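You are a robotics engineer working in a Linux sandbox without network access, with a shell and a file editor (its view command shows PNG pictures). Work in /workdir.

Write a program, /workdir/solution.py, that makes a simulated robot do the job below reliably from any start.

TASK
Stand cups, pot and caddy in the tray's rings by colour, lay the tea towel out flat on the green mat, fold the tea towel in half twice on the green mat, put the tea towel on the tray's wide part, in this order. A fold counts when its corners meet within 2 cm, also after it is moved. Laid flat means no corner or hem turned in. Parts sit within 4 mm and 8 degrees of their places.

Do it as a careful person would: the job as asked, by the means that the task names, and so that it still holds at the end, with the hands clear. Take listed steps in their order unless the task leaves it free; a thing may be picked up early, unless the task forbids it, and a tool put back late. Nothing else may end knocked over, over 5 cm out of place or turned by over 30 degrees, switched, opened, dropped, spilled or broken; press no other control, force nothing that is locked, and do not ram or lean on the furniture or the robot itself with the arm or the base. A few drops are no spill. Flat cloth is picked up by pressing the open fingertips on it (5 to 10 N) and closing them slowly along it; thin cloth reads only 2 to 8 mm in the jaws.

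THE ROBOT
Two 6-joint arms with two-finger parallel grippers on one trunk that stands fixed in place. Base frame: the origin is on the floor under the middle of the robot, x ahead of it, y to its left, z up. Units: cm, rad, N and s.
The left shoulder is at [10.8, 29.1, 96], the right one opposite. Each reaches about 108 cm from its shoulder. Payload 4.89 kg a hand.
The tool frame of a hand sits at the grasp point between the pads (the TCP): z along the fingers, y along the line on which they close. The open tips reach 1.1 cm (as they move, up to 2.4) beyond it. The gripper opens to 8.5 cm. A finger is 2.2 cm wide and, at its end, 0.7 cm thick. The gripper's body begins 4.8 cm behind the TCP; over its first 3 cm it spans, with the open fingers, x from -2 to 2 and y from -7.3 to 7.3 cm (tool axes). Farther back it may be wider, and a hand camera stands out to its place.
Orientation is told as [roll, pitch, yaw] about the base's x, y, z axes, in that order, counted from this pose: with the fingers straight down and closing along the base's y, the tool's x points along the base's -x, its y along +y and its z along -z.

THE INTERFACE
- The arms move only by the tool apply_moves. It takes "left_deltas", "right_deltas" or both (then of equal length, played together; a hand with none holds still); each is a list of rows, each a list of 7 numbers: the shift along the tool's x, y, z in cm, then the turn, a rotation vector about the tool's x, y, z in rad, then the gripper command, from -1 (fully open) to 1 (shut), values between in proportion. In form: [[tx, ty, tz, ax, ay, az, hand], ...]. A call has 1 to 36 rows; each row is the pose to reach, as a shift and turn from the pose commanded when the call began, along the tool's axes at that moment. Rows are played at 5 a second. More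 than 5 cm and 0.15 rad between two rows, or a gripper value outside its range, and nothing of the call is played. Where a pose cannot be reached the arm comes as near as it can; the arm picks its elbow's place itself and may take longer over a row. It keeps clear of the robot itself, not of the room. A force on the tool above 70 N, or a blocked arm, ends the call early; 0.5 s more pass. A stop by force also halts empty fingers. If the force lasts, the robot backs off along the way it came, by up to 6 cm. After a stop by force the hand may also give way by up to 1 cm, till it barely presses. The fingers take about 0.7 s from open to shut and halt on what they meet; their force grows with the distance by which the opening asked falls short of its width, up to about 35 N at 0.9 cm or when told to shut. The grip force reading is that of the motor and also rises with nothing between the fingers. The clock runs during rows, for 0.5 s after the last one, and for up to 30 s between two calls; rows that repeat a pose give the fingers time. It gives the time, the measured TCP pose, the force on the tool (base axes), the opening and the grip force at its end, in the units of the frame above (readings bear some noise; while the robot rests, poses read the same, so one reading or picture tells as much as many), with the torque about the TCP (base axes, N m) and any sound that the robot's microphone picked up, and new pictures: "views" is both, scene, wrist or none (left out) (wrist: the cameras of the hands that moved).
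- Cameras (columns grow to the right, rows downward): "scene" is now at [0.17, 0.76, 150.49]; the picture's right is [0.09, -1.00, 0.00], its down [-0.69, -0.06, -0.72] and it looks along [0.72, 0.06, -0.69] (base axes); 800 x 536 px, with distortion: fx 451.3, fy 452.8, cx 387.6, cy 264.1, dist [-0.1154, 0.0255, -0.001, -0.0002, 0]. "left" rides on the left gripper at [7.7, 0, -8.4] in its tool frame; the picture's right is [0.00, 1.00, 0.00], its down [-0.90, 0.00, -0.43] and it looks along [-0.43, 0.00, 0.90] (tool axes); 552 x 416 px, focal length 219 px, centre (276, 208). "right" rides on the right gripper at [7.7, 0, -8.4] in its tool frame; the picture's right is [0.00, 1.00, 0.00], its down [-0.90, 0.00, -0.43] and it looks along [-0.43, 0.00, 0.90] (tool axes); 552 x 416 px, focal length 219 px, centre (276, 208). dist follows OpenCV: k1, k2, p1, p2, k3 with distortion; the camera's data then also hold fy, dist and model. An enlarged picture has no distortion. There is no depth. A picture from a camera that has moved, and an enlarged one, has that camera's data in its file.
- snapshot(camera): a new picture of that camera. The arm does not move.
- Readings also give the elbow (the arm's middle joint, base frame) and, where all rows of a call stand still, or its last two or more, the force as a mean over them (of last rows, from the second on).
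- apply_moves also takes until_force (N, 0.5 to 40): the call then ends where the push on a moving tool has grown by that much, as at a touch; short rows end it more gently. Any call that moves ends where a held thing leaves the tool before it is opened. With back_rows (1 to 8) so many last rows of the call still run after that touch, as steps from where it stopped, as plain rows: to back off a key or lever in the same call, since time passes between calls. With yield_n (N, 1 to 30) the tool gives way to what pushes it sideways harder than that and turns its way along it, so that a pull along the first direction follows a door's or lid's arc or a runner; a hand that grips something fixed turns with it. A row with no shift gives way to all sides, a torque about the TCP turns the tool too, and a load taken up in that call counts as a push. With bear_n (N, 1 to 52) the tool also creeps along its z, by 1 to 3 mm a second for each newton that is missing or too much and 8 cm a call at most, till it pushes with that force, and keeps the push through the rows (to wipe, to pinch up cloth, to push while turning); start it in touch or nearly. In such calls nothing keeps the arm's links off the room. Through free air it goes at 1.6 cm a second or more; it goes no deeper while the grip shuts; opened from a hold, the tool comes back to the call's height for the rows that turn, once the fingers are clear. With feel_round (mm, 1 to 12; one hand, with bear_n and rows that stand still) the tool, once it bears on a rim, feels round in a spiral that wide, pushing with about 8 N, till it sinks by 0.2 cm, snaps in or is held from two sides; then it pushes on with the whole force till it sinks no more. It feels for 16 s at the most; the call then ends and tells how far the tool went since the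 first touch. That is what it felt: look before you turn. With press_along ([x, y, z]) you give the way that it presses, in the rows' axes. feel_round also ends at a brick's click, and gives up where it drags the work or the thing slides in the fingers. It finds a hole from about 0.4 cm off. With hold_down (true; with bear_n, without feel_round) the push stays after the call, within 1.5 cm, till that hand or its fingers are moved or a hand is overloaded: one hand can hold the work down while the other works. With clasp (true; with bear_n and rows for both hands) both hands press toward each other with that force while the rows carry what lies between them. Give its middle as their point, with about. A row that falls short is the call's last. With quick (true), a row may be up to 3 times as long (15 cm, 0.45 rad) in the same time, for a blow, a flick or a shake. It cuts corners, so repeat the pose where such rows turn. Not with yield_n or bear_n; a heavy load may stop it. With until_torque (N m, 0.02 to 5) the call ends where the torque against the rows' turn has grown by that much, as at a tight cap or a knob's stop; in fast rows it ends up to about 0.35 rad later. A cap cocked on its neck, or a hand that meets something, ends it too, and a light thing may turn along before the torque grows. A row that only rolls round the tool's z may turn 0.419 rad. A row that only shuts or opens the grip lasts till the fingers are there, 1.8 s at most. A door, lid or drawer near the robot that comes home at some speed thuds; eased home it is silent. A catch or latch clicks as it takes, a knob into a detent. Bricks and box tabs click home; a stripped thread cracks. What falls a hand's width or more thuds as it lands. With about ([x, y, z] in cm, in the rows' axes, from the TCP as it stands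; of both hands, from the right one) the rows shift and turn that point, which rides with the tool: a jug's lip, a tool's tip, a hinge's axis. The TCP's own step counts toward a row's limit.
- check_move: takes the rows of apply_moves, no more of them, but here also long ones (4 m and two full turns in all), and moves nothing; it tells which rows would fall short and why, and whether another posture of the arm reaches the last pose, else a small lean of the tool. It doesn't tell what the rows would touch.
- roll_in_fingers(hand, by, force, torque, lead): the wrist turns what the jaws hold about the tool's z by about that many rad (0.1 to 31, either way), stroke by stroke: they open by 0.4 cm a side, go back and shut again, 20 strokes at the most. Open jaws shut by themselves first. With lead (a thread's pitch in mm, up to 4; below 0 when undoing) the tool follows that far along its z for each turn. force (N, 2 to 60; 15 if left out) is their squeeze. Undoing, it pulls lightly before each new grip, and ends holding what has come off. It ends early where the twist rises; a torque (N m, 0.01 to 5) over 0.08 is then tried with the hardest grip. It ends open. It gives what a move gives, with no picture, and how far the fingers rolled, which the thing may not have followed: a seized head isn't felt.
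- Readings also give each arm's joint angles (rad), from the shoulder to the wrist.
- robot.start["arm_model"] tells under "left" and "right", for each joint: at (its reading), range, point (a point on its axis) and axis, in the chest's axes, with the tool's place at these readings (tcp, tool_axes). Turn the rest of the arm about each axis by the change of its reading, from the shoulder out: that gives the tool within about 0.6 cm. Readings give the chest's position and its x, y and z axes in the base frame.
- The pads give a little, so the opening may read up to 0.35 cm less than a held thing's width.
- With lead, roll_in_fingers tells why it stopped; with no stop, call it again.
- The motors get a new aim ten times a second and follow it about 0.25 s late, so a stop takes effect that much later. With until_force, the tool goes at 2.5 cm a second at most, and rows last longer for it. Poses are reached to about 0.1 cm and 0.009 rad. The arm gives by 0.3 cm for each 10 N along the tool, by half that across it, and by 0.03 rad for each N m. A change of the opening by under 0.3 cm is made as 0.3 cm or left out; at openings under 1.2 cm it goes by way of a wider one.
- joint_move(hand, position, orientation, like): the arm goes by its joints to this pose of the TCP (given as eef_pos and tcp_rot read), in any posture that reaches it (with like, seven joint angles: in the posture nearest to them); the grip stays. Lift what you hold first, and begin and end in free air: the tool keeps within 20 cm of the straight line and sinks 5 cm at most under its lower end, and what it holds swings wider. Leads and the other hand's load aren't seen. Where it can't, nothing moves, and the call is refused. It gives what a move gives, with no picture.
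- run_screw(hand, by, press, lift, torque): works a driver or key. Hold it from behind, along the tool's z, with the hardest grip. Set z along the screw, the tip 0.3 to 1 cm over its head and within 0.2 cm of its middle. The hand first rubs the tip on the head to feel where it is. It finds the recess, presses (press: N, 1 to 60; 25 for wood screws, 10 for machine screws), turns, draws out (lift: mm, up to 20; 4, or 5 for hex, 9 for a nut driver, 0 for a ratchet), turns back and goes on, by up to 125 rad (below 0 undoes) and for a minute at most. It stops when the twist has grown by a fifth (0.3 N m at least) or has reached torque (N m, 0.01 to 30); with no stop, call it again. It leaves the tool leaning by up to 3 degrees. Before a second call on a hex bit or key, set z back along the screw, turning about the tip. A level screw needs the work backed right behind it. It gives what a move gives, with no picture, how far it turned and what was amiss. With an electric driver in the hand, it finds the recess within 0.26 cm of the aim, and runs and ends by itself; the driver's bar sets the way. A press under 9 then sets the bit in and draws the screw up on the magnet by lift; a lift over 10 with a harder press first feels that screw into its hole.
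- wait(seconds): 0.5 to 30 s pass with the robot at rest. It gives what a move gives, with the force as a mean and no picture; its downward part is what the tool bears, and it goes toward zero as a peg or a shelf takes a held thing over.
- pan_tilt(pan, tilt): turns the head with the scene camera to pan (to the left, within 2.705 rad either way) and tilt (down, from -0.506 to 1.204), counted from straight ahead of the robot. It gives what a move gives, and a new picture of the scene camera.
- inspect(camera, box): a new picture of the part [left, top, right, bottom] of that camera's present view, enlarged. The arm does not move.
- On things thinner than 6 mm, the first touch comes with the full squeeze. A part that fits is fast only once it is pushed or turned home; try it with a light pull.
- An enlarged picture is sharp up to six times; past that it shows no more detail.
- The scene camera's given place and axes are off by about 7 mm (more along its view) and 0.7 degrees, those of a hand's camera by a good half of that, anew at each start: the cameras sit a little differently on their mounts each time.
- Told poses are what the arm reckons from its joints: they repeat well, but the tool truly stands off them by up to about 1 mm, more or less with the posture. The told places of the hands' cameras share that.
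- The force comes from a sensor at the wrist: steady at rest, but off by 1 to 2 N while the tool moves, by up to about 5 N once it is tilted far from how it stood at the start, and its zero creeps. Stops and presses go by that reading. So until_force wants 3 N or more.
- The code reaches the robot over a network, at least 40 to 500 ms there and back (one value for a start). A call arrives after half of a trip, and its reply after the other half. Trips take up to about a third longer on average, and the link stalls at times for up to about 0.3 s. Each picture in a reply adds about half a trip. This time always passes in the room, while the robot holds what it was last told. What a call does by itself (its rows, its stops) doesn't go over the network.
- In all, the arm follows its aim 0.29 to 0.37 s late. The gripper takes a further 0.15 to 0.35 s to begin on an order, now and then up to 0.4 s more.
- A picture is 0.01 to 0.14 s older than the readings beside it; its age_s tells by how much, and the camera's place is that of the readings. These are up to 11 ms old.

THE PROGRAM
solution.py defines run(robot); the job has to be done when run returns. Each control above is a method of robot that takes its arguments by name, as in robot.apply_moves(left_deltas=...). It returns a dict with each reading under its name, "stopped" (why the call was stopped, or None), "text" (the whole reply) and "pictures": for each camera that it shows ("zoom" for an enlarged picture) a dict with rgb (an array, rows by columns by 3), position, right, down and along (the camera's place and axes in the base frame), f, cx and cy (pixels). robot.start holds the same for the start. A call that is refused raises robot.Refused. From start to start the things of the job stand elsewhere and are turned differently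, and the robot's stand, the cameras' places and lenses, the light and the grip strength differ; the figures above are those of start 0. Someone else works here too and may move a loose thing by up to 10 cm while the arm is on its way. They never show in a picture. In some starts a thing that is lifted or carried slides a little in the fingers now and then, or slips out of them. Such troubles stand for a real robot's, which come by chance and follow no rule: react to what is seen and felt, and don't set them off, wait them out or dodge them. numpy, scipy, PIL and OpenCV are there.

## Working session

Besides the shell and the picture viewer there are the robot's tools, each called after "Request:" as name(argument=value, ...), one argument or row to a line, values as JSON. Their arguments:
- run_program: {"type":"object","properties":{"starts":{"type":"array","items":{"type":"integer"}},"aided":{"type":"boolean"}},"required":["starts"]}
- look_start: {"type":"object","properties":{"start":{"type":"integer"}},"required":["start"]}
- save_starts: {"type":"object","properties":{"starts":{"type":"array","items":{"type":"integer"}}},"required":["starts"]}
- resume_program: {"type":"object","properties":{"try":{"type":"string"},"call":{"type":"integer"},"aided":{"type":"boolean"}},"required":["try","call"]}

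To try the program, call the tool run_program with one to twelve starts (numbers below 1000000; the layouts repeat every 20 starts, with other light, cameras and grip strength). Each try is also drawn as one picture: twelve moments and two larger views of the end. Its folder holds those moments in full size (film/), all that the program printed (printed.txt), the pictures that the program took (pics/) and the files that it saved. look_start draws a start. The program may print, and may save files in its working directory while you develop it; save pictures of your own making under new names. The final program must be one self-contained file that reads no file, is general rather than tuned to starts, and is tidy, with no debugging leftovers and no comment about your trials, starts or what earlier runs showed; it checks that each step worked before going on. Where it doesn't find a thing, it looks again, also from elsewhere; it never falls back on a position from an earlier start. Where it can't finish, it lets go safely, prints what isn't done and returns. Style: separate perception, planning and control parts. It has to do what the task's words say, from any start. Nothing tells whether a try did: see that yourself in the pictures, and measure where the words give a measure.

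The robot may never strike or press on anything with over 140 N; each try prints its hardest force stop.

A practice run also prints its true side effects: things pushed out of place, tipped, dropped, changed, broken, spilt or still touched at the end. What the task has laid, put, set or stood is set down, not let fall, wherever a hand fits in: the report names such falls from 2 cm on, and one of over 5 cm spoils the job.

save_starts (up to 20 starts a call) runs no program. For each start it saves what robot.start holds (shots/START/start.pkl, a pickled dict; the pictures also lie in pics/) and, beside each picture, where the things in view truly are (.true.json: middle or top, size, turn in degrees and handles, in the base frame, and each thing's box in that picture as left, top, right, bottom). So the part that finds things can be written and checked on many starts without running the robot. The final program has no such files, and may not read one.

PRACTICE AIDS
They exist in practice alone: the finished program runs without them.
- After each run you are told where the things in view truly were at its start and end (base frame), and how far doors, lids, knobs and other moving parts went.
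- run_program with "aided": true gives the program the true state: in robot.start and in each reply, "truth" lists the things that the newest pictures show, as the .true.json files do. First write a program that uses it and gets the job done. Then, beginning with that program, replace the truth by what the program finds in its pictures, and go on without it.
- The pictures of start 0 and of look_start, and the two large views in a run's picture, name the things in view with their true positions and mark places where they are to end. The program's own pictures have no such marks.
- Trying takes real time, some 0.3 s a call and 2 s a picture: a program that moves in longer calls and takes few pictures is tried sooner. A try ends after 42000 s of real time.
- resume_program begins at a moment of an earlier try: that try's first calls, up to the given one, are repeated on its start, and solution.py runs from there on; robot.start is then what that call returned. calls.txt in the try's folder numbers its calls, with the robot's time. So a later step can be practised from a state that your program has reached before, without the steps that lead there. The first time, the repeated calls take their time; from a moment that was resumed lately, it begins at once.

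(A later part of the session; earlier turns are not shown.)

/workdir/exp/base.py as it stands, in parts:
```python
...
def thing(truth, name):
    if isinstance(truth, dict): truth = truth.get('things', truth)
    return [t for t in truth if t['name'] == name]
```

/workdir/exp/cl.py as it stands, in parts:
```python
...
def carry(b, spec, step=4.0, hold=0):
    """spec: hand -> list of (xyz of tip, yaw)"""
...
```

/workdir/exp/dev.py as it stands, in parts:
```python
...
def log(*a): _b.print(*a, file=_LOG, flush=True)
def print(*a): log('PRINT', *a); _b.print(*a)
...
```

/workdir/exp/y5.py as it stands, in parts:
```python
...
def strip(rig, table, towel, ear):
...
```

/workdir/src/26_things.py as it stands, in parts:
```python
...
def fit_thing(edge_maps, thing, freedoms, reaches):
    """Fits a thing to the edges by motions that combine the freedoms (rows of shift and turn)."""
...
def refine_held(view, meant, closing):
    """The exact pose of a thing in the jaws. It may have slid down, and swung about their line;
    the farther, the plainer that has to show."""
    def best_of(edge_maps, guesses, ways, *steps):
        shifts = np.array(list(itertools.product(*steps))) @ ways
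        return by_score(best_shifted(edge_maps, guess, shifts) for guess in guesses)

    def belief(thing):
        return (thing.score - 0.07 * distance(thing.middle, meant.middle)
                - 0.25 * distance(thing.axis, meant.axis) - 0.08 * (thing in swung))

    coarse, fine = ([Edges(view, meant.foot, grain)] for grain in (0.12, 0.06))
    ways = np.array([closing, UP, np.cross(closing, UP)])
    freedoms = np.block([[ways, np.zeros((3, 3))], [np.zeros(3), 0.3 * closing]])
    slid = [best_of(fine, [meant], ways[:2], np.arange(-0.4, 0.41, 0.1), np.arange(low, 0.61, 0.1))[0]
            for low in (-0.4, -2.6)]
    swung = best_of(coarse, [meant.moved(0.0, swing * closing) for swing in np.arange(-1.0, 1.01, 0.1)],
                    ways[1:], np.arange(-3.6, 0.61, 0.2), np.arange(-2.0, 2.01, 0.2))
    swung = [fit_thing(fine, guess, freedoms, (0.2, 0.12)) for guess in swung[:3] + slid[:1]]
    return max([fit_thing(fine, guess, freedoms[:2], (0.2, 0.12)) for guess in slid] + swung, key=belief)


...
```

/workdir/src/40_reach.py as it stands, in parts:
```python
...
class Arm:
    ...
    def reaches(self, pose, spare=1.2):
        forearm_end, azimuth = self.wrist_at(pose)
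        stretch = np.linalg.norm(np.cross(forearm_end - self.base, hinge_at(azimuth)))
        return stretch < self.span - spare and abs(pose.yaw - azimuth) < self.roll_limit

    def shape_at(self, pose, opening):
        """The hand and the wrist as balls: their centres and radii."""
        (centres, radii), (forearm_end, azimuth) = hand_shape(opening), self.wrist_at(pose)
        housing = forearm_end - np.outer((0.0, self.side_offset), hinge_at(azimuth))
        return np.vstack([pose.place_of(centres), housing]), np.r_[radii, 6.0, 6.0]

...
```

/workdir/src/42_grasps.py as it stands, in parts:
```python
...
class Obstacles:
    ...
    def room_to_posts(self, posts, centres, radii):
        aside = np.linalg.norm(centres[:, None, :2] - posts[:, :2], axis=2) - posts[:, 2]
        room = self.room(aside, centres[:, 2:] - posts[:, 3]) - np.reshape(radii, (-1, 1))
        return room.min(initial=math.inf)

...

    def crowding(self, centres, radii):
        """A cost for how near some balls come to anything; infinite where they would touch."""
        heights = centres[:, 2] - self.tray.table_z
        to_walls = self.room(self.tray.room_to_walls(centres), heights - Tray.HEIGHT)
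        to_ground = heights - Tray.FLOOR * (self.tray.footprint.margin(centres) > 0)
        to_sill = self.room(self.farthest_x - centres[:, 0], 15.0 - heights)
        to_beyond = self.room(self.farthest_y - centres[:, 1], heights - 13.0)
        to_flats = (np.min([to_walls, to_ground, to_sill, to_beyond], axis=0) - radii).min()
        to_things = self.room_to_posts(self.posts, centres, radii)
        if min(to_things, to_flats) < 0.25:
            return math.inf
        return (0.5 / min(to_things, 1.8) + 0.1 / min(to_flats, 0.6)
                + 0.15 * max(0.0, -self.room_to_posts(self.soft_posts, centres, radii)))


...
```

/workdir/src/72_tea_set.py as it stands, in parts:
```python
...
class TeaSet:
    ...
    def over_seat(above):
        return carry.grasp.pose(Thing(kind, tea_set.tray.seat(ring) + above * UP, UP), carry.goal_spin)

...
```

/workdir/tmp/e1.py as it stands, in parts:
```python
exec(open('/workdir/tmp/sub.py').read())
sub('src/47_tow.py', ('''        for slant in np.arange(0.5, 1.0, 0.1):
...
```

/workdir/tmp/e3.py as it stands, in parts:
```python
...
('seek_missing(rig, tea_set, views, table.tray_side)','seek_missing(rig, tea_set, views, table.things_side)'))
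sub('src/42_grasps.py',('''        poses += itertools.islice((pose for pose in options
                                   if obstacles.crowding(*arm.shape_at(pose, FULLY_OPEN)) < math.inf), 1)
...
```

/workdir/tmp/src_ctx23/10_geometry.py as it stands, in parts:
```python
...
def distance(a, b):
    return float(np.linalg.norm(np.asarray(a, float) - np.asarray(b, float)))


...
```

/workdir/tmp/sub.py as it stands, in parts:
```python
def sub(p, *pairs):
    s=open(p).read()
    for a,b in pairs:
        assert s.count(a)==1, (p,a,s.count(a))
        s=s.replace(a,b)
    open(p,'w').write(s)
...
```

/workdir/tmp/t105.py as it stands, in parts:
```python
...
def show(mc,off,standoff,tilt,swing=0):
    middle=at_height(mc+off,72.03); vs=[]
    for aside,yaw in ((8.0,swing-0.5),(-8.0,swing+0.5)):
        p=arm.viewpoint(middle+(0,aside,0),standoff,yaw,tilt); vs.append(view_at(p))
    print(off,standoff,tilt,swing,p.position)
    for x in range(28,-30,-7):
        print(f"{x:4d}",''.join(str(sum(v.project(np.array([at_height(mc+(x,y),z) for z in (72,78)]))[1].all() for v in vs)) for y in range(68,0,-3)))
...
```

```bash
cd /workdir; cat > tmp/t122.py <<'E'
import re,glob,collections
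rows=[]
for f in sorted(glob.glob('runs/0[45]*/log.txt')):
    lean=None
    for l in open(f):
        m=re.search(r"plan_carry \('(\w+)'.*array\(\[([^\]]*)\]\)\)$",l.strip())
        if m:
            try: lean=float(m.group(2).split(',')[1])
            except: pass
        m=re.search(r"refine_held \('(\w+) .* tilt (\d+) az \S+ sc (\S+) err \[([^\]]*)\] tilt (\d+)', 'shift', array\(\[([^\]]*)\]",l)
        if m: rows.append((f[5:-8],m.group(1),int(m.group(2)),int(m.group(5)),float(m.group(3)),m.group(4),m.group(6),lean))
print(len(rows), collections.Counter(r[1] for r in rows))
for r in rows:
    if (r[2]>2 or r[3]>2) and not r[0].startswith('053'): print(r)
E
python3 tmp/t122.py | cut -c1-170; grep -n "POT = \|CUP = \|CADDY = " -A4 src/26_things.py; sed -n 1,85p src/26_things.py
```

```text
406 Counter({'cup': 206, 'pot': 104, 'caddy': 96})
('042_start60', 'caddy', 0, 9, 0.85, '-0.01  0.04  0.24', '0.01, 0.01, 0.55', -1.1)
('042_start60', 'caddy', 11, 8, 0.93, '-0.01 -0.06  0.04', ' 0.05, -0.06, -0.22', -1.1)
('042_start60', 'caddy', 6, 1, 0.87, '-0.14 -0.13  0.16', '0.03, 0.  , 0.06', 0.8)
('042_start60', 'cup', 0, 3, 0.89, '-0.17 -0.18 -0.56', ' 0.05, -0.09, -0.63', -0.8)
('042_start60', 'cup', 0, 3, 0.86, '-0.07 -0.22 -0.71', ' 0.01, -0.01, -0.12', -0.8)
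('042_start62', 'caddy', 0, 4, 0.69, '-0.07  0.39 -0.96', '-0.16,  0.05, -1.12', -0.8)
('042_start62', 'caddy', 4, 3, 0.81, '-0.15  0.13 -0.21', '-0.1 , -0.27,  0.77', -0.8)
('042_start63', 'pot', 0, 3, 0.54, '-0.14 -0.2  -0.02', '-0.  , -0.19,  0.11', 0.0)
('042_start63', 'pot', 0, 3, 0.6, '-0.12 -0.24  0.02', '-0.  ,  0.01,  0.02', 0.0)
('042_start64', 'cup', 0, 4, 0.84, '-0.24 -0.31  0.19', ' 0.  , -0.01,  0.02', -1.0)
('042_start64', 'cup', 0, 4, 0.93, '-0.21 -0.22  0.08', ' 0.01, -0.02, -0.09', -1.0)
('042_start66', 'pot', 0, 4, 0.77, ' 0.02  0.15 -0.04', '-0.  ,  0.  ,  0.09', -0.7)
('042_start66', 'pot', 4, 4, 0.9, ' 0.07  0.1  -0.06', ' 0.02,  0.  , -0.02', -0.7)
('042_start68', 'cup', 0, 4, 0.74, '-0.32 -0.07 -0.08', '-0.04,  0.12, -0.16', 0.8)
('042_start68', 'cup', 4, 4, 0.84, '-0.36  0.    0.09', '-0.04,  0.08,  0.12', 0.8)
('042_start68', 'cup', 0, 3, 0.73, ' 0.13  0.01 -0.01', '-0.02,  0.01, -2.35', 0.0)
('042_start68', 'pot', 0, 4, 0.59, ' 0.25 -0.25 -0.14', '0.14, 0.07, 0.11', 0.0)
('042_start68', 'pot', 0, 3, 0.59, ' 0.17 -0.21 -0.1 ', '-0.02, -0.01,  0.04', 0.0)
('042_start72', 'caddy', 5, 1, 0.94, '-0.06 -0.17 -0.05', ' 0.08, -0.03, -0.05', -0.8)
('042_start72', 'caddy', 0, 4, 0.91, '-0.01 -0.1  -0.03', ' 0.01, -0.01,  0.02', -0.8)
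('042_start77', 'pot', 43, 0, 0.57, ' 1.28 -0.07 -0.06', ' 1.1 , -0.12, -0.  ', 0.2)
('042_start77', 'pot', 40, 18, 0.22, '-1.43  0.47 -2.91', '-2.12,  0.45, -3.54', 0.2)
('042_start77', 'cup', 45, 3, 0.89, ' 1.51  1.08 -0.51', ' 1.49,  1.12, -0.76', -1.1)
('042_start77', 'cup', 0, 41, 0.82, ' 0.79  0.61 -1.24', '-0.01,  0.01,  0.42', -1.1)
('042_start77', 'cup', 0, 3, 0.64, '-0.2   0.06  0.04', '-0.02,  0.1 , -0.01', 0.5)
('042_start77', 'cup', 7, 3, 0.64, '1.58 0.29 0.22', '1.73, 0.28, 0.2 ', 0.5)
('042_start77', 'cup', 0, 3, 0.8, '1.8  0.26 0.21', ' 0.03, -0.17,  0.19', 0.5)
('042_start77', 'cup', 0, 3, 0.84, '-0.12  0.04 -0.09', '-0.  ,  0.14, -0.05', 0.9)
('042_start77', 'cup', 0, 3, 0.33, '-0.09 -0.2  -0.1 ', '-0.  , -0.27, -0.02', 0.9)
('042_start78', 'cup', 0, 5, 0.57, ' 0.07  0.25 -0.09', ' 0.02, -0.01,  0.01', 0.1)
('042_start78', 'cup', 0, 5, 0.57, '-0.1   0.27 -0.15', '-0.21,  0.1 ,  0.01', 0.1)
('042_start78', 'cup', 0, 3, 0.69, '-0.07  0.35 -0.  ', '-0.08,  0.03, -0.03', 0.1)
('049_start200', 'cup', 0, 4, 0.56, '-0.03 -0.12  0.05', ' 0.  ,  0.12, -0.01', 0.1)
('049_start200', 'cup', 0, 4, 0.58, ' 0.03 -0.12 -0.07', '-0.  ,  0.04, -0.04', 0.1)
('049_start202', 'caddy', 3, 4, 0.73, ' 0.1   0.02 -0.09', '0.01, 0.22, 0.02', 0.0)
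('049_start203', 'caddy', 4, 2, 0.86, '-0.04 -0.08  0.2 ', '-0.08, -0.02,  0.14', 0.8)
('049_start216', 'caddy', 3, 2, 0.8, ' 0.12 -0.15  0.22', ' 0.06, -0.04,  0.13', 0.7)
('049_start94', 'pot', 3, 1, 0.88, ' 0.16 -0.02 -0.03', ' 0.11,  0.08, -0.47', 0.7)
('049_start94', 'pot', 7, 0, 0.84, ' 0.06 -0.03  0.11', '0.12, 0.04, 0.01', 0.6)
('049_start94', 'pot', 0, 7, 0.75, ' 0.03 -0.09  0.11', '-0.03, -0.04,  0.02', 0.6)
('049_start94', 'cup', 6, 0, 0.84, ' 0.3  -0.1  -0.27', ' 0.24,  0.05, -0.36', 0.6)
('049_start94', 'cup', 9, 0, 0.91, ' 0.39 -0.25 -0.35', ' 0.3 , -0.1 , -0.53', 0.6)
('049_start94', 'cup', 7, 1, 0.86, ' 0.25 -0.09 -0.29', ' 0.18,  0.01, -0.43', 0.6)
('049_start94', 'cup', 7, 0, 0.86, ' 0.27 -0.2  -0.33', ' 0.14, -0.09, -0.29', 0.6)
('051_start220', 'cup', 0, 3, 0.54, '-0.08 -0.13  0.09', ' 0.  , -0.13,  0.07', 0.0)
('051_start220', 'cup', 0, 3, 0.57, '-0.08 -0.17  0.08', '-0.  , -0.01, -0.01', 0.0)
('051_start225', 'pot', 0, 3, 0.62, '-0.03  0.06  0.  ', '-0.02, -0.01,  0.01', 0.0)
('051_start225', 'pot', 0, 3, 0.68, '-0.03  0.05 -0.03', ' 0.  ,  0.  , -0.02', 0.0)
('051_start231', 'caddy', 0, 3, 0.79, ' 0.02 -0.08  0.05', '-0.01,  0.05, -0.06', 1.0)
24:CUP = Kind("cup", 2, is_green, 5.2, ((0, 2.05), (0.6, 2.22), (2, 2.65), (3.5, 2.76), (5.13, 2.8)),
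25-           ((5.13, 2.8), (5.13, 2.48)))
26:POT = Kind("pot", 1, is_white, 5.7,
27-           ((0, 2.33), (0.8, 2.55), (1.7, 2.68), (2.6, 2.72), (4.24, 2.62), (4.7, 1.6), (4.95, 0.5)),
28-           ((4.24, 2.62), (5.45, 0.61)), ((3.93, 2.58),))
29:CADDY = Kind("caddy", 1, is_red, 5.7, ((0, 2.33), (4.9, 2.45), (5.68, 2.45)),
30-             ((5.68, 2.45),), ((4.25, 2.45),))
31-KINDS = (CUP, POT, CADDY)
32-
33-


# ======================================================================================
# Perception: cups, pot, caddy and tray
# ======================================================================================

@dataclass(frozen=True)
class Kind:
    """A round thing: its body's profile, the circles seen on its top and the bands round its
    flank, all as (height, radius)."""
    name: str
    count: int
    has_colour: object
    height: float
    profile: tuple
    tops: tuple
    bands: tuple = ()

    @property
    def radius(self):
        return max(radius for _, radius in self.profile)


CUP = Kind("cup", 2, is_green, 5.2, ((0, 2.05), (0.6, 2.22), (2, 2.65), (3.5, 2.76), (5.13, 2.8)),
           ((5.13, 2.8), (5.13, 2.48)))
POT = Kind("pot", 1, is_white, 5.7,
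           ((0, 2.33), (0.8, 2.55), (1.7, 2.68), (2.6, 2.72), (4.24, 2.62), (4.7, 1.6), (4.95, 0.5)),
           ((4.24, 2.62), (5.45, 0.61)), ((3.93, 2.58),))
CADDY = Kind("caddy", 1, is_red, 5.7, ((0, 2.33), (4.9, 2.45), (5.68, 2.45)),
             ((5.68, 2.45),), ((4.25, 2.45),))
KINDS = (CUP, POT, CADDY)


@dataclass(eq=False)
class Thing:
    """Its axis points from foot to top; the score (up to 1) tells how well it fits the pictures."""
    kind: Kind
    foot: np.ndarray
    axis: np.ndarray
    score: float = 0.0

    @classmethod
    def around(cls, kind, middle, axis):
        return cls(kind, middle - kind.height / 2 * axis, axis)

    @property
    def middle(self):
        return self.foot + self.kind.height / 2 * self.axis

    @property
    def body(self):
        """A cloud of points on its flank."""
        return circles(self.foot, self.axis, self.kind.profile, 48)[0]

    @property
    def top_z(self):
        return max(self.body[:, 2].max(), self.foot[2] + self.kind.height * self.axis[2])

    @property
    def tilt(self):
        return math.acos(np.clip(self.axis[2], -1.0, 1.0))

    def overlaps(self, others):
        return any(distance(self.middle[:2], other.middle[:2]) < 4.2 for other in others)

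    def lifted_to(self, z):
        """The thing with its lowest point at height z."""
        return self.moved((z - self.body[:, 2].min()) * UP)

    def moved(self, shift, rotation_vector=np.zeros(3)):
        """The thing after a shift and a turn about its middle."""
        return Thing.around(self.kind, self.middle + shift, turn(rotation_vector) @ self.axis)

    def outline(self, view):
        """Points and tangents of the edges that a camera sees on it."""
        kind, camera_height = self.kind, (view.position - self.foot) @ self.axis
        parts = [silhouette(view, self.body, 40)]
        ends = (kind.tops if camera_height > kind.height
                else kind.profile[:1] if camera_height < 0 else ())
        parts += [circles(self.foot, self.axis, [end], round(8 * end[1]) + 4) for end in ends]
        points, tangents = circles(self.foot, self.axis, kind.bands, 32)
        facing = np.cross(tangents, self.axis) @ unit(view.position - self.middle) > 0.6
        return joined(parts + [(points[facing], tangents[facing])])
```

```bash
cd /workdir; python3 - <<'E'
exec(open('/workdir/tmp/sub.py').read())
sub('src/26_things.py',
('''    """The exact pose of a thing in the jaws. It may have slid down, and swung about their line;
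    the farther, the plainer that has to show."""''',
'''    """The exact pose of a thing in the jaws. It may have slid down, and swung about their line;
    the farther, the plainer that has to show. A slight swing can't be told from none."""'''),
('''    swung = [fit_thing(fine, guess, freedoms, (0.2, 0.12)) for guess in swung[:3] + slid[:1]]
''','''    swung = [fit_thing(fine, guess, freedoms, (0.2, 0.12)) for guess in swung[:3] + slid[:1]]
    swung = [thing for thing in swung if distance(thing.axis, meant.axis) > 0.18]
'''))
sub('src/42_grasps.py',
('''    def crowding(self, centres, radii):
        """A cost for how near some balls come to anything; infinite where they would touch."""
        heights''','''    def room_to_flats(self, centres, radii):
        """How near some balls come to the table, the tray and the bounds."""
        heights'''),
('''        to_flats = (np.min([to_walls, to_ground, to_sill, to_beyond], axis=0) - radii).min()
        to_things = self.room_to_posts(self.posts, centres, radii)
        if min(to_things, to_flats) < 0.25:
''','''        return (np.min([to_walls, to_ground, to_sill, to_beyond], axis=0) - radii).min()

    def crowding(self, centres, radii, least=0.25):
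        """A cost for how near some balls come to anything; infinite if nearer than least."""
        to_flats = self.room_to_flats(centres, radii)
        to_things = self.room_to_posts(self.posts, centres, radii)
        if min(to_things, to_flats) < least:
'''))
E
grep -n "crowding" src/*.py
```

```text
src/42_grasps.py:97:    def crowding(self, centres, radii, least=0.25):
src/42_grasps.py:133:                    and self.obstacles.crowding(*arm.shape_at(pose, FULLY_OPEN)) < math.inf)
src/42_grasps.py:150:            cost = obstacles.crowding(*arm.shape_at(pose, 2 * thing.kind.radius + gap))
src/42_grasps.py:186:            poses += itertools.islice((pose for pose in options if obstacles.crowding(
src/72_tea_set.py:147:    crowding = carry.obstacles.crowding(*arm.shape_at(over_seat(0.4), 2 * kind.radius - 0.2))
src/72_tea_set.py:148:    if crowding == math.inf or not arm.reaches(over_seat(0.0), 0.3):
```

```bash
cd /workdir; python3 - <<'E'
exec(open('/workdir/tmp/sub.py').read())
sub('src/42_grasps.py',
('''    def crowding(self, centres, radii, least=0.25):
        """A cost for how near some balls come to anything; infinite if nearer than least."""
''','''    def clearance(self, centres, radii):
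        return min(self.room_to_flats(centres, radii), self.room_to_posts(self.posts, centres, radii))

    def crowding(self, centres, radii):
        """A cost for how near some balls come to anything; infinite where they might touch."""
'''),
('''        if min(to_things, to_flats) < least:
''','''        if min(to_things, to_flats) < 0.25:
'''))
sub('src/72_tea_set.py',
('''    crowding = carry.obstacles.crowding(*arm.shape_at(over_seat(0.4), 2 * kind.radius - 0.2))
    if crowding == math.inf or not arm.reaches(over_seat(0.0), 0.3):
''','''    clearance = carry.obstacles.clearance(*arm.shape_at(over_seat(0.4), 2 * kind.radius - 0.2))
    if clearance < -0.15 or not arm.reaches(over_seat(0.0), 0.3):
'''))
E
./build.sh dev exp/v1.py
```

```text
3268 solution.py
```

Request:
run_program(
  starts=[234,94,14,34,54,74,114,134,60,77,237,238],
  aided=true,
)

```text
start 234: the program ran to its end; ended at 191 s after 83 calls; force stops 0; side effects: none; picture: runs/054_start234/film.png
truly, at the start (base frame, cm): tea tray middle [97.4, 33.9, 73.0], turned -172.0 degrees; small tea cup middle [70.0, 8.6, 74.6], turned -100.0 degrees; small tea cup middle [100.8, 8.0, 74.6], turned -52.0 degrees; sugar pot middle [60.7, 8.7, 74.8], turned -104.0 degrees; tea caddy middle [83.4, 12.1, 74.8], turned -80.0 degrees; tea towel middle [64.4, 33.1, 74.2], its own corners [[65.9, 44.4, 72.1], [59.7, 38.7, 72.1], [69.9, 19.7, 72.2], [67.9, 27.8, 73.5]], 20% lying open; green mat top [84.0, -20.2, 72.0], turned -90.0 degrees; tray's wide part top [93.7, 33.4, 72.6], turned -172.0 degrees
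truly, at the end (base frame, cm): tea tray middle [97.4, 34.0, 73.0], turned -172.0 degrees; small tea cup middle [106.9, 38.8, 75.2], turned -100.0 degrees; small tea cup middle [105.9, 45.6, 75.2], turned -52.0 degrees; sugar pot middle [107.8, 32.0, 75.4], turned -103.0 degrees; tea caddy middle [108.7, 25.4, 75.4], turned -72.0 degrees; tea towel middle [64.4, 33.1, 74.2], its own corners [[65.9, 44.4, 72.1], [59.7, 38.7, 72.1], [69.9, 19.7, 72.2], [67.9, 27.8, 73.5]], 20% lying open; green mat top [84.0, -20.2, 72.0], turned -90.0 degrees; tray's wide part top [93.7, 33.4, 72.6], turned -172.0 degrees; microfibre cloth middle [65.1, 77.9, 74.3], its own corners [[47.4, 93.7, 74.3], [49.5, 61.4, 74.3], [81.8, 62.8, 74.4], [79.7, 95.0, 74.3]], 100% lying open; folded yellow t-shirt middle [68.8, -66.4, 75.1], turned 1.0 degrees; folded yellow t-shirt middle [68.5, -66.6, 73.0], turned -1.0 degrees
Done.

start 94: the program ran to its end; ended at 202 s after 84 calls; force stops 0; side effects: none; picture: runs/054_start94/film.png
truly, at the start (base frame, cm): tea tray middle [97.4, 33.9, 73.0], turned -172.0 degrees; small tea cup middle [70.0, 8.6, 74.6], turned -100.0 degrees; small tea cup middle [100.8, 8.0, 74.6], turned -52.0 degrees; sugar pot middle [60.7, 8.7, 74.8], turned -104.0 degrees; tea caddy middle [83.4, 12.1, 74.8], turned -80.0 degrees; tea towel middle [64.4, 33.1, 74.2], its own corners [[65.9, 44.4, 72.1], [59.7, 38.7, 72.1], [69.9, 19.7, 72.2], [67.9, 27.8, 73.5]], 20% lying open; green mat top [84.0, -20.2, 72.0], turned -90.0 degrees; tray's wide part top [93.7, 33.4, 72.6], turned -172.0 degrees
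truly, at the end (base frame, cm): tea tray middle [97.4, 34.0, 73.0], turned -172.0 degrees; small tea cup middle [106.8, 38.7, 75.2], turned -98.0 degrees; small tea cup middle [105.9, 45.4, 75.2], turned -53.0 degrees; sugar pot middle [107.8, 32.0, 75.4], turned -103.0 degrees; tea caddy middle [108.7, 25.2, 75.4], turned -80.0 degrees; tea towel middle [64.4, 33.1, 74.2], its own corners [[65.9, 44.4, 72.1], [59.7, 38.7, 72.1], [69.9, 19.7, 72.2], [67.9, 27.8, 73.5]], 20% lying open; green mat top [84.0, -20.2, 72.0], turned -90.0 degrees; tray's wide part top [93.7, 33.5, 72.6], turned -172.0 degrees; microfibre cloth middle [65.1, 77.9, 74.3], its own corners [[47.4, 93.7, 74.3], [49.5, 61.4, 74.3], [81.8, 62.8, 74.4], [79.7, 95.0, 74.3]], 100% lying open; folded yellow t-shirt middle [68.8, -66.4, 75.1], turned 1.0 degrees; folded yellow t-shirt middle [68.5, -66.6, 73.0], turned -1.0 degrees
Done.

start 14: the program ran to its end; ended at 486 s after 188 calls; force stops 0; side effects: none; picture: runs/054_start14/film.png
truly, at the start (base frame, cm): tea tray middle [97.4, 33.9, 73.0], turned -172.0 degrees; small tea cup middle [70.0, 8.6, 74.6], turned -100.0 degrees; small tea cup middle [100.8, 8.0, 74.6], turned -52.0 degrees; sugar pot middle [60.7, 8.7, 74.8], turned -104.0 degrees; tea caddy middle [83.4, 12.1, 74.8], turned -80.0 degrees; tea towel middle [64.4, 33.1, 74.2], its own corners [[65.9, 44.4, 72.1], [59.7, 38.7, 72.1], [69.9, 19.7, 72.2], [67.9, 27.8, 73.5]], 20% lying open; green mat top [84.0, -20.2, 72.0], turned -90.0 degrees; tray's wide part top [93.7, 33.4, 72.6], turned -172.0 degrees
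truly, at the end (base frame, cm): tea tray middle [97.3, 34.0, 73.0], turned -172.0 degrees; small tea cup middle [105.9, 45.6, 75.2], turned -93.0 degrees; small tea cup middle [106.8, 38.9, 75.2], turned -51.0 degrees; sugar pot middle [107.8, 32.1, 75.4], turned -36.0 degrees; tea caddy middle [108.8, 25.3, 75.4], turned -27.0 degrees; tea towel middle [64.4, 33.1, 74.2], its own corners [[65.9, 44.4, 72.1], [59.7, 38.7, 72.1], [69.9, 19.7, 72.2], [67.9, 27.8, 73.5]], 20% lying open; green mat top [84.0, -20.2, 72.0], turned -90.0 degrees; tray's wide part top [93.6, 33.4, 72.6], turned -172.0 degrees; microfibre cloth middle [65.1, 77.9, 74.3], its own corners [[47.4, 93.7, 74.3], [49.5, 61.4, 74.3], [81.8, 62.8, 74.4], [79.7, 95.0, 74.3]], 100% lying open; folded yellow t-shirt middle [68.8, -66.4, 75.1], turned 1.0 degrees; folded yellow t-shirt middle [68.5, -66.6, 73.0], turned -1.0 degrees
Done.

start 34: the program ran to its end; ended at 198 s after 83 calls; force stops 0; side effects: none; picture: runs/054_start34/film.png
truly, at the start (base frame, cm): tea tray middle [97.4, 33.9, 73.0], turned -172.0 degrees; small tea cup middle [70.0, 8.6, 74.6], turned -100.0 degrees; small tea cup middle [100.8, 8.0, 74.6], turned -52.0 degrees; sugar pot middle [60.7, 8.7, 74.8], turned -104.0 degrees; tea caddy middle [83.4, 12.1, 74.8], turned -80.0 degrees; tea towel middle [64.4, 33.1, 74.2], its own corners [[65.9, 44.4, 72.1], [59.7, 38.7, 72.1], [69.9, 19.7, 72.2], [67.9, 27.8, 73.5]], 20% lying open; green mat top [84.0, -20.2, 72.0], turned -90.0 degrees; tray's wide part top [93.7, 33.4, 72.6], turned -172.0 degrees
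truly, at the end (base frame, cm): tea tray middle [97.4, 33.9, 73.0], turned -172.0 degrees; small tea cup middle [106.8, 38.7, 75.2], turned -97.0 degrees; small tea cup middle [105.9, 45.5, 75.2], turned -52.0 degrees; sugar pot middle [107.7, 32.1, 75.4], turned -103.0 degrees; tea caddy middle [108.8, 25.2, 75.4], turned -80.0 degrees; tea towel middle [64.4, 33.1, 74.2], its own corners [[65.9, 44.4, 72.1], [59.7, 38.7, 72.1], [69.9, 19.7, 72.2], [67.9, 27.8, 73.5]], 20% lying open; green mat top [84.0, -20.2, 72.0], turned -90.0 degrees; tray's wide part top [93.7, 33.4, 72.6], turned -172.0 degrees; microfibre cloth middle [65.1, 77.9, 74.3], its own corners [[47.4, 93.7, 74.3], [49.5, 61.4, 74.3], [81.8, 62.8, 74.4], [79.7, 95.0, 74.3]], 100% lying open; folded yellow t-shirt middle [68.8, -66.4, 75.1], turned 1.0 degrees; folded yellow t-shirt middle [68.5, -66.6, 73.0], turned -1.0 degrees
Done.

start 54: the program ran to its end; ended at 177 s after 83 calls; force stops 0; side effects: none; picture: runs/054_start54/film.png
truly, at the start (base frame, cm): tea tray middle [97.4, 33.9, 73.0], turned -172.0 degrees; small tea cup middle [70.0, 8.6, 74.6], turned -100.0 degrees; small tea cup middle [100.8, 8.0, 74.6], turned -52.0 degrees; sugar pot middle [60.7, 8.7, 74.8], turned -104.0 degrees; tea caddy middle [83.4, 12.1, 74.8], turned -80.0 degrees; tea towel middle [64.4, 33.1, 74.2], its own corners [[65.9, 44.4, 72.1], [59.7, 38.7, 72.1], [69.9, 19.7, 72.2], [67.9, 27.8, 73.5]], 20% lying open; green mat top [84.0, -20.2, 72.0], turned -90.0 degrees; tray's wide part top [93.7, 33.4, 72.6], turned -172.0 degrees; microfibre cloth middle [65.1, 77.9, 74.3], its own corners [[47.4, 93.7, 74.3], [49.5, 61.4, 74.3], [81.8, 62.8, 74.4], [79.7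, 95.0, 74.3]], 100% lying open
truly, at the end (base frame, cm): tea tray middle [97.4, 33.9, 73.0], turned -172.0 degrees; small tea cup middle [106.8, 38.7, 75.2], turned -99.0 degrees; small tea cup middle [105.9, 45.4, 75.3], turned -51.0 degrees; sugar pot middle [107.8, 32.0, 75.4], turned -103.0 degrees; tea caddy middle [108.8, 25.2, 75.4], turned -80.0 degrees; tea towel middle [64.4, 33.1, 74.2], its own corners [[65.9, 44.4, 72.1], [59.7, 38.7, 72.1], [69.9, 19.7, 72.2], [67.9, 27.8, 73.5]], 20% lying open; green mat top [84.0, -20.2, 72.0], turned -90.0 degrees; tray's wide part top [93.7, 33.4, 72.6], turned -172.0 degrees; microfibre cloth middle [65.1, 77.9, 74.3], its own corners [[47.4, 93.7, 74.3], [49.5, 61.4, 74.3], [81.8, 62.8, 74.4], [79.7, 95.0, 74.3]], 100% lying open; folded yellow t-shirt middle [68.8, -66.4, 75.1], turned 1.0 degrees; folded yellow t-shirt middle [68.5, -66.6, 73.0], turned -1.0 degrees
Done.

start 74: the program ran to its end; ended at 482 s after 187 calls; force stops 0; side effects: none; picture: runs/054_start74/film.png
truly, at the start (base frame, cm): tea tray middle [97.4, 33.9, 73.0], turned -172.0 degrees; small tea cup middle [70.0, 8.6, 74.6], turned -100.0 degrees; small tea cup middle [100.8, 8.0, 74.6], turned -52.0 degrees; sugar pot middle [60.7, 8.7, 74.8], turned -104.0 degrees; tea caddy middle [83.4, 12.1, 74.8], turned -80.0 degrees; tea towel middle [64.4, 33.1, 74.2], its own corners [[65.9, 44.4, 72.1], [59.7, 38.7, 72.1], [69.9, 19.7, 72.2], [67.9, 27.8, 73.5]], 20% lying open; green mat top [84.0, -20.2, 72.0], turned -90.0 degrees; tray's wide part top [93.7, 33.4, 72.6], turned -172.0 degrees
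truly, at the end (base frame, cm): tea tray middle [97.4, 33.9, 73.0], turned -172.0 degrees; small tea cup middle [106.8, 38.8, 75.2], turned -99.0 degrees; small tea cup middle [105.9, 45.6, 75.2], turned -53.0 degrees; sugar pot middle [107.7, 32.0, 75.4], turned -85.0 degrees; tea caddy middle [108.7, 25.1, 75.4], turned -80.0 degrees; tea towel middle [64.4, 33.1, 74.2], its own corners [[65.9, 44.4, 72.1], [59.7, 38.7, 72.1], [69.9, 19.7, 72.2], [67.9, 27.8, 73.5]], 20% lying open; green mat top [84.0, -20.2, 72.0], turned -90.0 degrees; tray's wide part top [93.7, 33.4, 72.6], turned -172.0 degrees; microfibre cloth middle [65.1, 77.9, 74.3], its own corners [[47.4, 93.7, 74.3], [49.5, 61.4, 74.3], [81.8, 62.8, 74.4], [79.7, 95.0, 74.3]], 100% lying open; folded yellow t-shirt middle [68.8, -66.4, 75.1], turned 1.0 degrees; folded yellow t-shirt middle [68.5, -66.6, 73.0], turned -1.0 degrees
Done.

start 114: the program ran to its end; ended at 216 s after 84 calls; force stops 0; side effects: none; picture: runs/054_start114/film.png
truly, at the start (base frame, cm): tea tray middle [97.4, 33.9, 73.0], turned -172.0 degrees; small tea cup middle [70.0, 8.6, 74.6], turned -100.0 degrees; small tea cup middle [100.8, 8.0, 74.6], turned -52.0 degrees; sugar pot middle [60.7, 8.7, 74.8], turned -104.0 degrees; tea caddy middle [83.4, 12.1, 74.8], turned -80.0 degrees; tea towel middle [64.4, 33.1, 74.2], its own corners [[65.9, 44.4, 72.1], [59.7, 38.7, 72.1], [69.9, 19.7, 72.2], [67.9, 27.8, 73.5]], 20% lying open; green mat top [84.0, -20.2, 72.0], turned -90.0 degrees; tray's wide part top [93.7, 33.4, 72.6], turned -172.0 degrees
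truly, at the end (base frame, cm): tea tray middle [97.4, 34.0, 73.0], turned -172.0 degrees; small tea cup middle [106.9, 38.8, 75.2], turned -101.0 degrees; small tea cup middle [106.0, 45.6, 75.2], turned -53.0 degrees; sugar pot middle [107.8, 32.1, 75.4], turned -105.0 degrees; tea caddy middle [108.7, 25.3, 75.4], turned -81.0 degrees; tea towel middle [64.4, 33.1, 74.2], its own corners [[65.9, 44.4, 72.1], [59.7, 38.7, 72.1], [69.9, 19.7, 72.2], [67.9, 27.8, 73.5]], 20% lying open; green mat top [84.0, -20.2, 72.0], turned -90.0 degrees; tray's wide part top [93.7, 33.5, 72.6], turned -172.0 degrees; microfibre cloth middle [65.1, 77.9, 74.3], its own corners [[47.4, 93.7, 74.3], [49.5, 61.4, 74.3], [81.8, 62.8, 74.4], [79.7, 95.0, 74.3]], 100% lying open; folded yellow t-shirt middle [68.8, -66.4, 75.1], turned 1.0 degrees; folded yellow t-shirt middle [68.5, -66.6, 73.0], turned -1.0 degrees
Done.

start 134: the program ran to its end; ended at 234 s after 103 calls; force stops 0; side effects: none; picture: runs/054_start134/film.png
truly, at the start (base frame, cm): tea tray middle [97.4, 33.9, 73.0], turned -172.0 degrees; small tea cup middle [70.0, 8.6, 74.6], turned -100.0 degrees; small tea cup middle [100.8, 8.0, 74.6], turned -52.0 degrees; sugar pot middle [60.7, 8.7, 74.8], turned -104.0 degrees; tea caddy middle [83.4, 12.1, 74.8], turned -80.0 degrees; tea towel middle [64.4, 33.1, 74.2], its own corners [[65.9, 44.4, 72.1], [59.7, 38.7, 72.1], [69.9, 19.7, 72.2], [67.9, 27.8, 73.5]], 20% lying open; green mat top [84.0, -20.2, 72.0], turned -90.0 degrees; tray's wide part top [93.7, 33.4, 72.6], turned -172.0 degrees; teapot lid middle [92.9, 70.3, 86.9], turned 110.0 degrees; microfibre cloth middle [65.1, 77.9, 74.3], its own corners [[47.4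, 93.7, 74.3], [49.5, 61.4, 74.3], [81.8, 62.8, 74.4], [79.7, 95.0, 74.3]], 100% lying open
truly, at the end (base frame, cm): tea tray middle [97.4, 34.0, 73.0], turned -172.0 degrees; small tea cup middle [106.8, 38.8, 75.2], turned -100.0 degrees; small tea cup middle [106.0, 45.6, 75.2], turned -55.0 degrees; sugar pot middle [107.9, 32.0, 75.4], turned -103.0 degrees; tea caddy middle [108.8, 25.3, 75.4], turned -81.0 degrees; tea towel middle [64.4, 33.1, 74.2], its own corners [[65.9, 44.4, 72.1], [59.7, 38.7, 72.1], [69.9, 19.7, 72.2], [67.9, 27.8, 73.5]], 20% lying open; green mat top [84.0, -20.2, 72.0], turned -90.0 degrees; tray's wide part top [93.7, 33.5, 72.6], turned -172.0 degrees; microfibre cloth middle [65.1, 77.9, 74.3], its own corners [[47.4, 93.7, 74.3], [49.5, 61.4, 74.3], [81.8, 62.8, 74.4], [79.7, 95.0, 74.3]], 100% lying open; folded yellow t-shirt middle [68.8, -66.4, 75.1], turned 1.0 degrees; folded yellow t-shirt middle [68.5, -66.6, 73.0], turned -1.0 degrees
Done.

start 60: the program ran to its end; ended at 492 s after 190 calls; force stops 0; side effects: none; picture: runs/054_start60/film.png
truly, at the start (base frame, cm): tea tray middle [95.0, 37.6, 73.0], turned -90.0 degrees; small tea cup middle [75.8, 15.7, 74.6], turned 102.0 degrees; small tea cup middle [94.4, 15.8, 74.6], turned -115.0 degrees; sugar pot middle [66.0, 18.6, 74.8], turned -113.0 degrees; tea caddy middle [85.2, 15.7, 74.8], turned 167.0 degrees; tea towel middle [72.8, 36.7, 73.8], its own corners [[71.5, 49.4, 72.2], [67.0, 41.7, 72.1], [78.2, 22.4, 72.1], [68.9, 30.4, 74.0]], 19% lying open; green mat top [89.0, -15.2, 72.0], turned -90.0 degrees; tray's wide part top [95.0, 33.8, 72.6], turned -90.0 degrees; microfibre cloth middle [70.1, 82.9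, 74.3], its own corners [[52.4, 98.7, 74.3], [54.5, 66.4, 74.3], [86.8, 67.8, 74.4], [84.7, 100.0, 74.3]], 100% lying open
truly, at the end (base frame, cm): tea tray middle [94.4, 37.2, 73.0], turned -90.0 degrees; small tea cup middle [91.1, 47.3, 75.2], turned 102.0 degrees; small tea cup middle [84.1, 47.4, 75.2], turned -116.0 degrees; sugar pot middle [97.9, 47.2, 75.4], turned -116.0 degrees; tea caddy middle [104.7, 47.1, 75.4], turned 18.0 degrees; tea towel middle [72.8, 36.7, 73.8], its own corners [[71.5, 49.4, 72.2], [67.0, 41.7, 72.1], [78.2, 22.4, 72.1], [68.9, 30.4, 74.0]], 19% lying open; green mat top [89.0, -15.2, 72.0], turned -90.0 degrees; tray's wide part top [94.4, 33.4, 72.6], turned -90.0 degrees; folded yellow t-shirt middle [73.8, -61.4, 75.1], turned 1.0 degrees; folded yellow t-shirt middle [73.5, -61.6, 73.0], turned -1.0 degrees; microfibre cloth middle [70.1, 82.9, 74.3], its own corners [[52.4, 98.7, 74.3], [54.5, 66.4, 74.3], [86.8, 67.8, 74.4], [84.7, 100.0, 74.3]], 100% lying open
Looking again: stopped in row 1 (left hand): the held thing left the tool; the commanded pose is now the measured one.
Done.

start 77: the program ran to its end; ended at 191 s after 83 calls; force stops 0; side effects: none; picture: runs/054_start77/film.png
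truly, at the start (base frame, cm): tea tray middle [95.8, 24.4, 73.0], turned -92.0 degrees; small tea cup middle [70.5, 5.3, 74.6], turned -90.0 degrees; small tea cup middle [90.5, 3.4, 74.6], turned -65.0 degrees; sugar pot middle [62.7, 5.6, 74.8], turned -92.0 degrees; tea caddy middle [81.2, 3.5, 74.8], turned 44.0 degrees; tea towel middle [63.9, 26.6, 74.1], its own corners [[61.7, 40.2, 72.1], [57.3, 31.6, 72.1], [70.2, 13.3, 72.2], [72.6, 16.9, 72.1]], 24% lying open; green mat top [84.0, -25.2, 72.0], turned -90.0 degrees; tray's wide part top [95.7, 20.7, 72.6], turned -92.0 degrees
truly, at the end (base frame, cm): tea tray middle [95.8, 24.4, 73.0], turned -92.0 degrees; small tea cup middle [92.8, 34.7, 75.2], turned -85.0 degrees; small tea cup middle [85.8, 34.9, 75.2], turned -65.0 degrees; sugar pot middle [99.5, 34.5, 75.4], turned -92.0 degrees; tea caddy middle [106.3, 34.1, 75.4], turned 36.0 degrees; tea towel middle [63.9, 26.6, 74.1], its own corners [[61.7, 40.2, 72.1], [57.3, 31.6, 72.1], [70.2, 13.3, 72.2], [72.6, 16.9, 72.1]], 24% lying open; green mat top [84.0, -25.2, 72.0], turned -90.0 degrees; tray's wide part top [95.7, 20.7, 72.6], turned -92.0 degrees; microfibre cloth middle [65.1, 72.9, 74.3], its own corners [[47.4, 88.7, 74.3], [49.5, 56.4, 74.3], [81.8, 57.8, 74.4], [79.7, 90.0, 74.3]], 100% lying open; folded yellow t-shirt middle [68.8, -71.4, 75.1], turned 1.0 degrees; folded yellow t-shirt middle [68.5, -71.6, 73.0], turned -1.0 degrees
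Done.

start 237: the program crashed; ended at 720 s after 236 calls; force stops 0; side effects: none; picture: runs/054_start237/film.png
truly, at the start (base frame, cm): tea tray middle [95.8, 24.4, 73.0], turned -92.0 degrees; small tea cup middle [70.5, 5.3, 74.6], turned -90.0 degrees; small tea cup middle [90.5, 3.4, 74.6], turned -65.0 degrees; sugar pot middle [62.7, 5.6, 74.8], turned -92.0 degrees; tea caddy middle [81.2, 3.5, 74.8], turned 44.0 degrees; tea towel middle [63.9, 26.6, 74.1], its own corners [[61.7, 40.2, 72.1], [57.3, 31.6, 72.1], [70.2, 13.3, 72.2], [72.6, 16.9, 72.1]], 24% lying open; green mat top [84.0, -25.2, 72.0], turned -90.0 degrees; tray's wide part top [95.7, 20.7, 72.6], turned -92.0 degrees
truly, at the end (base frame, cm): tea tray middle [95.8, 24.4, 73.0], turned -92.0 degrees; small tea cup middle [70.5, 5.3, 74.6], turned -90.0 degrees; small tea cup middle [90.5, 3.4, 74.6], turned -65.0 degrees; sugar pot middle [62.7, 5.6, 74.8], turned -92.0 degrees; tea caddy middle [105.5, 24.7, 75.1], turned 66.0 degrees; tea towel middle [63.9, 26.6, 74.1], its own corners [[61.7, 40.2, 72.1], [57.3, 31.6, 72.1], [70.2, 13.3, 72.2], [72.6, 16.9, 72.1]], 24% lying open; green mat top [84.0, -25.2, 72.0], turned -90.0 degrees; tray's wide part top [95.7, 20.7, 72.6], turned -92.0 degrees; folded yellow t-shirt middle [68.8, -71.4, 75.1], turned 1.0 degrees; folded yellow t-shirt middle [68.5, -71.6, 73.0], turned -1.0 degrees
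Looking again: stopped in row 14 (left hand): the held thing left the tool; the commanded pose is now the measured one.
Looking again: no caddy was found within reach.
Looking again: no caddy was found within reach.
Looking again: no caddy was found within reach.
Looking again: no caddy was found within reach.
Looking again: no caddy was found within reach.
Looking again: no caddy was found within reach.
Looking again: no caddy was found within reach.
Looking again: no caddy was found within reach.
Looking again: no caddy was found within reach.
Looking again: no caddy was found within reach.
Looking again: no caddy was found within reach.
Looking again: no caddy was found within reach.
Looking again: no caddy was found within reach.
Looking again: no caddy was found within reach.
DEV-EXC RuntimeError: dev time cap

start 238: the program ran to its end; ended at 251 s after 104 calls; force stops 0; side effects: none; picture: runs/054_start238/film.png
truly, at the start (base frame, cm): tea tray middle [95.4, 30.6, 73.0], turned 1.0 degrees; small tea cup middle [72.0, 12.6, 74.6], turned -98.0 degrees; small tea cup middle [87.4, 10.6, 74.6], turned 123.0 degrees; sugar pot middle [61.2, 9.8, 74.8], turned 152.0 degrees; tea caddy middle [79.2, 11.2, 74.8], turned -92.0 degrees; tea towel middle [65.8, 32.4, 74.0], its own corners [[61.7, 44.5, 72.1], [60.0, 34.9, 72.1], [75.4, 20.4, 72.1], [62.5, 26.0, 72.1]], 19% lying open; green mat top [84.0, -20.2, 72.0], turned -90.0 degrees; tray's wide part top [99.2, 30.7, 72.6], turned 1.0 degrees
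truly, at the end (base frame, cm): tea tray middle [95.4, 30.6, 73.0], turned 1.0 degrees; small tea cup middle [85.5, 20.3, 75.2], turned -98.0 degrees; small tea cup middle [85.3, 27.0, 75.2], turned 113.0 degrees; sugar pot middle [85.3, 33.9, 75.4], turned 152.0 degrees; tea caddy middle [85.3, 40.6, 75.4], turned -91.0 degrees; tea towel middle [65.8, 32.4, 74.0], its own corners [[61.7, 44.5, 72.1], [60.0, 34.9, 72.1], [75.4, 20.4, 72.1], [62.5, 26.0, 72.1]], 19% lying open; green mat top [84.0, -20.2, 72.0], turned -90.0 degrees; tray's wide part top [99.2, 30.7, 72.6], turned 1.0 degrees; microfibre cloth middle [65.1, 77.9, 74.3], its own corners [[47.4, 93.7, 74.3], [49.5, 61.4, 74.3], [81.8, 62.8, 74.4], [79.7, 95.0, 74.3]], 100% lying open; folded yellow t-shirt middle [68.8, -66.4, 75.1], turned 1.0 degrees; folded yellow t-shirt middle [68.5, -66.6, 73.0], turned -1.0 degrees
Looking again: stopped in row 6 (left hand): the held thing left the tool; the commanded pose is now the measured one.
Done.
```

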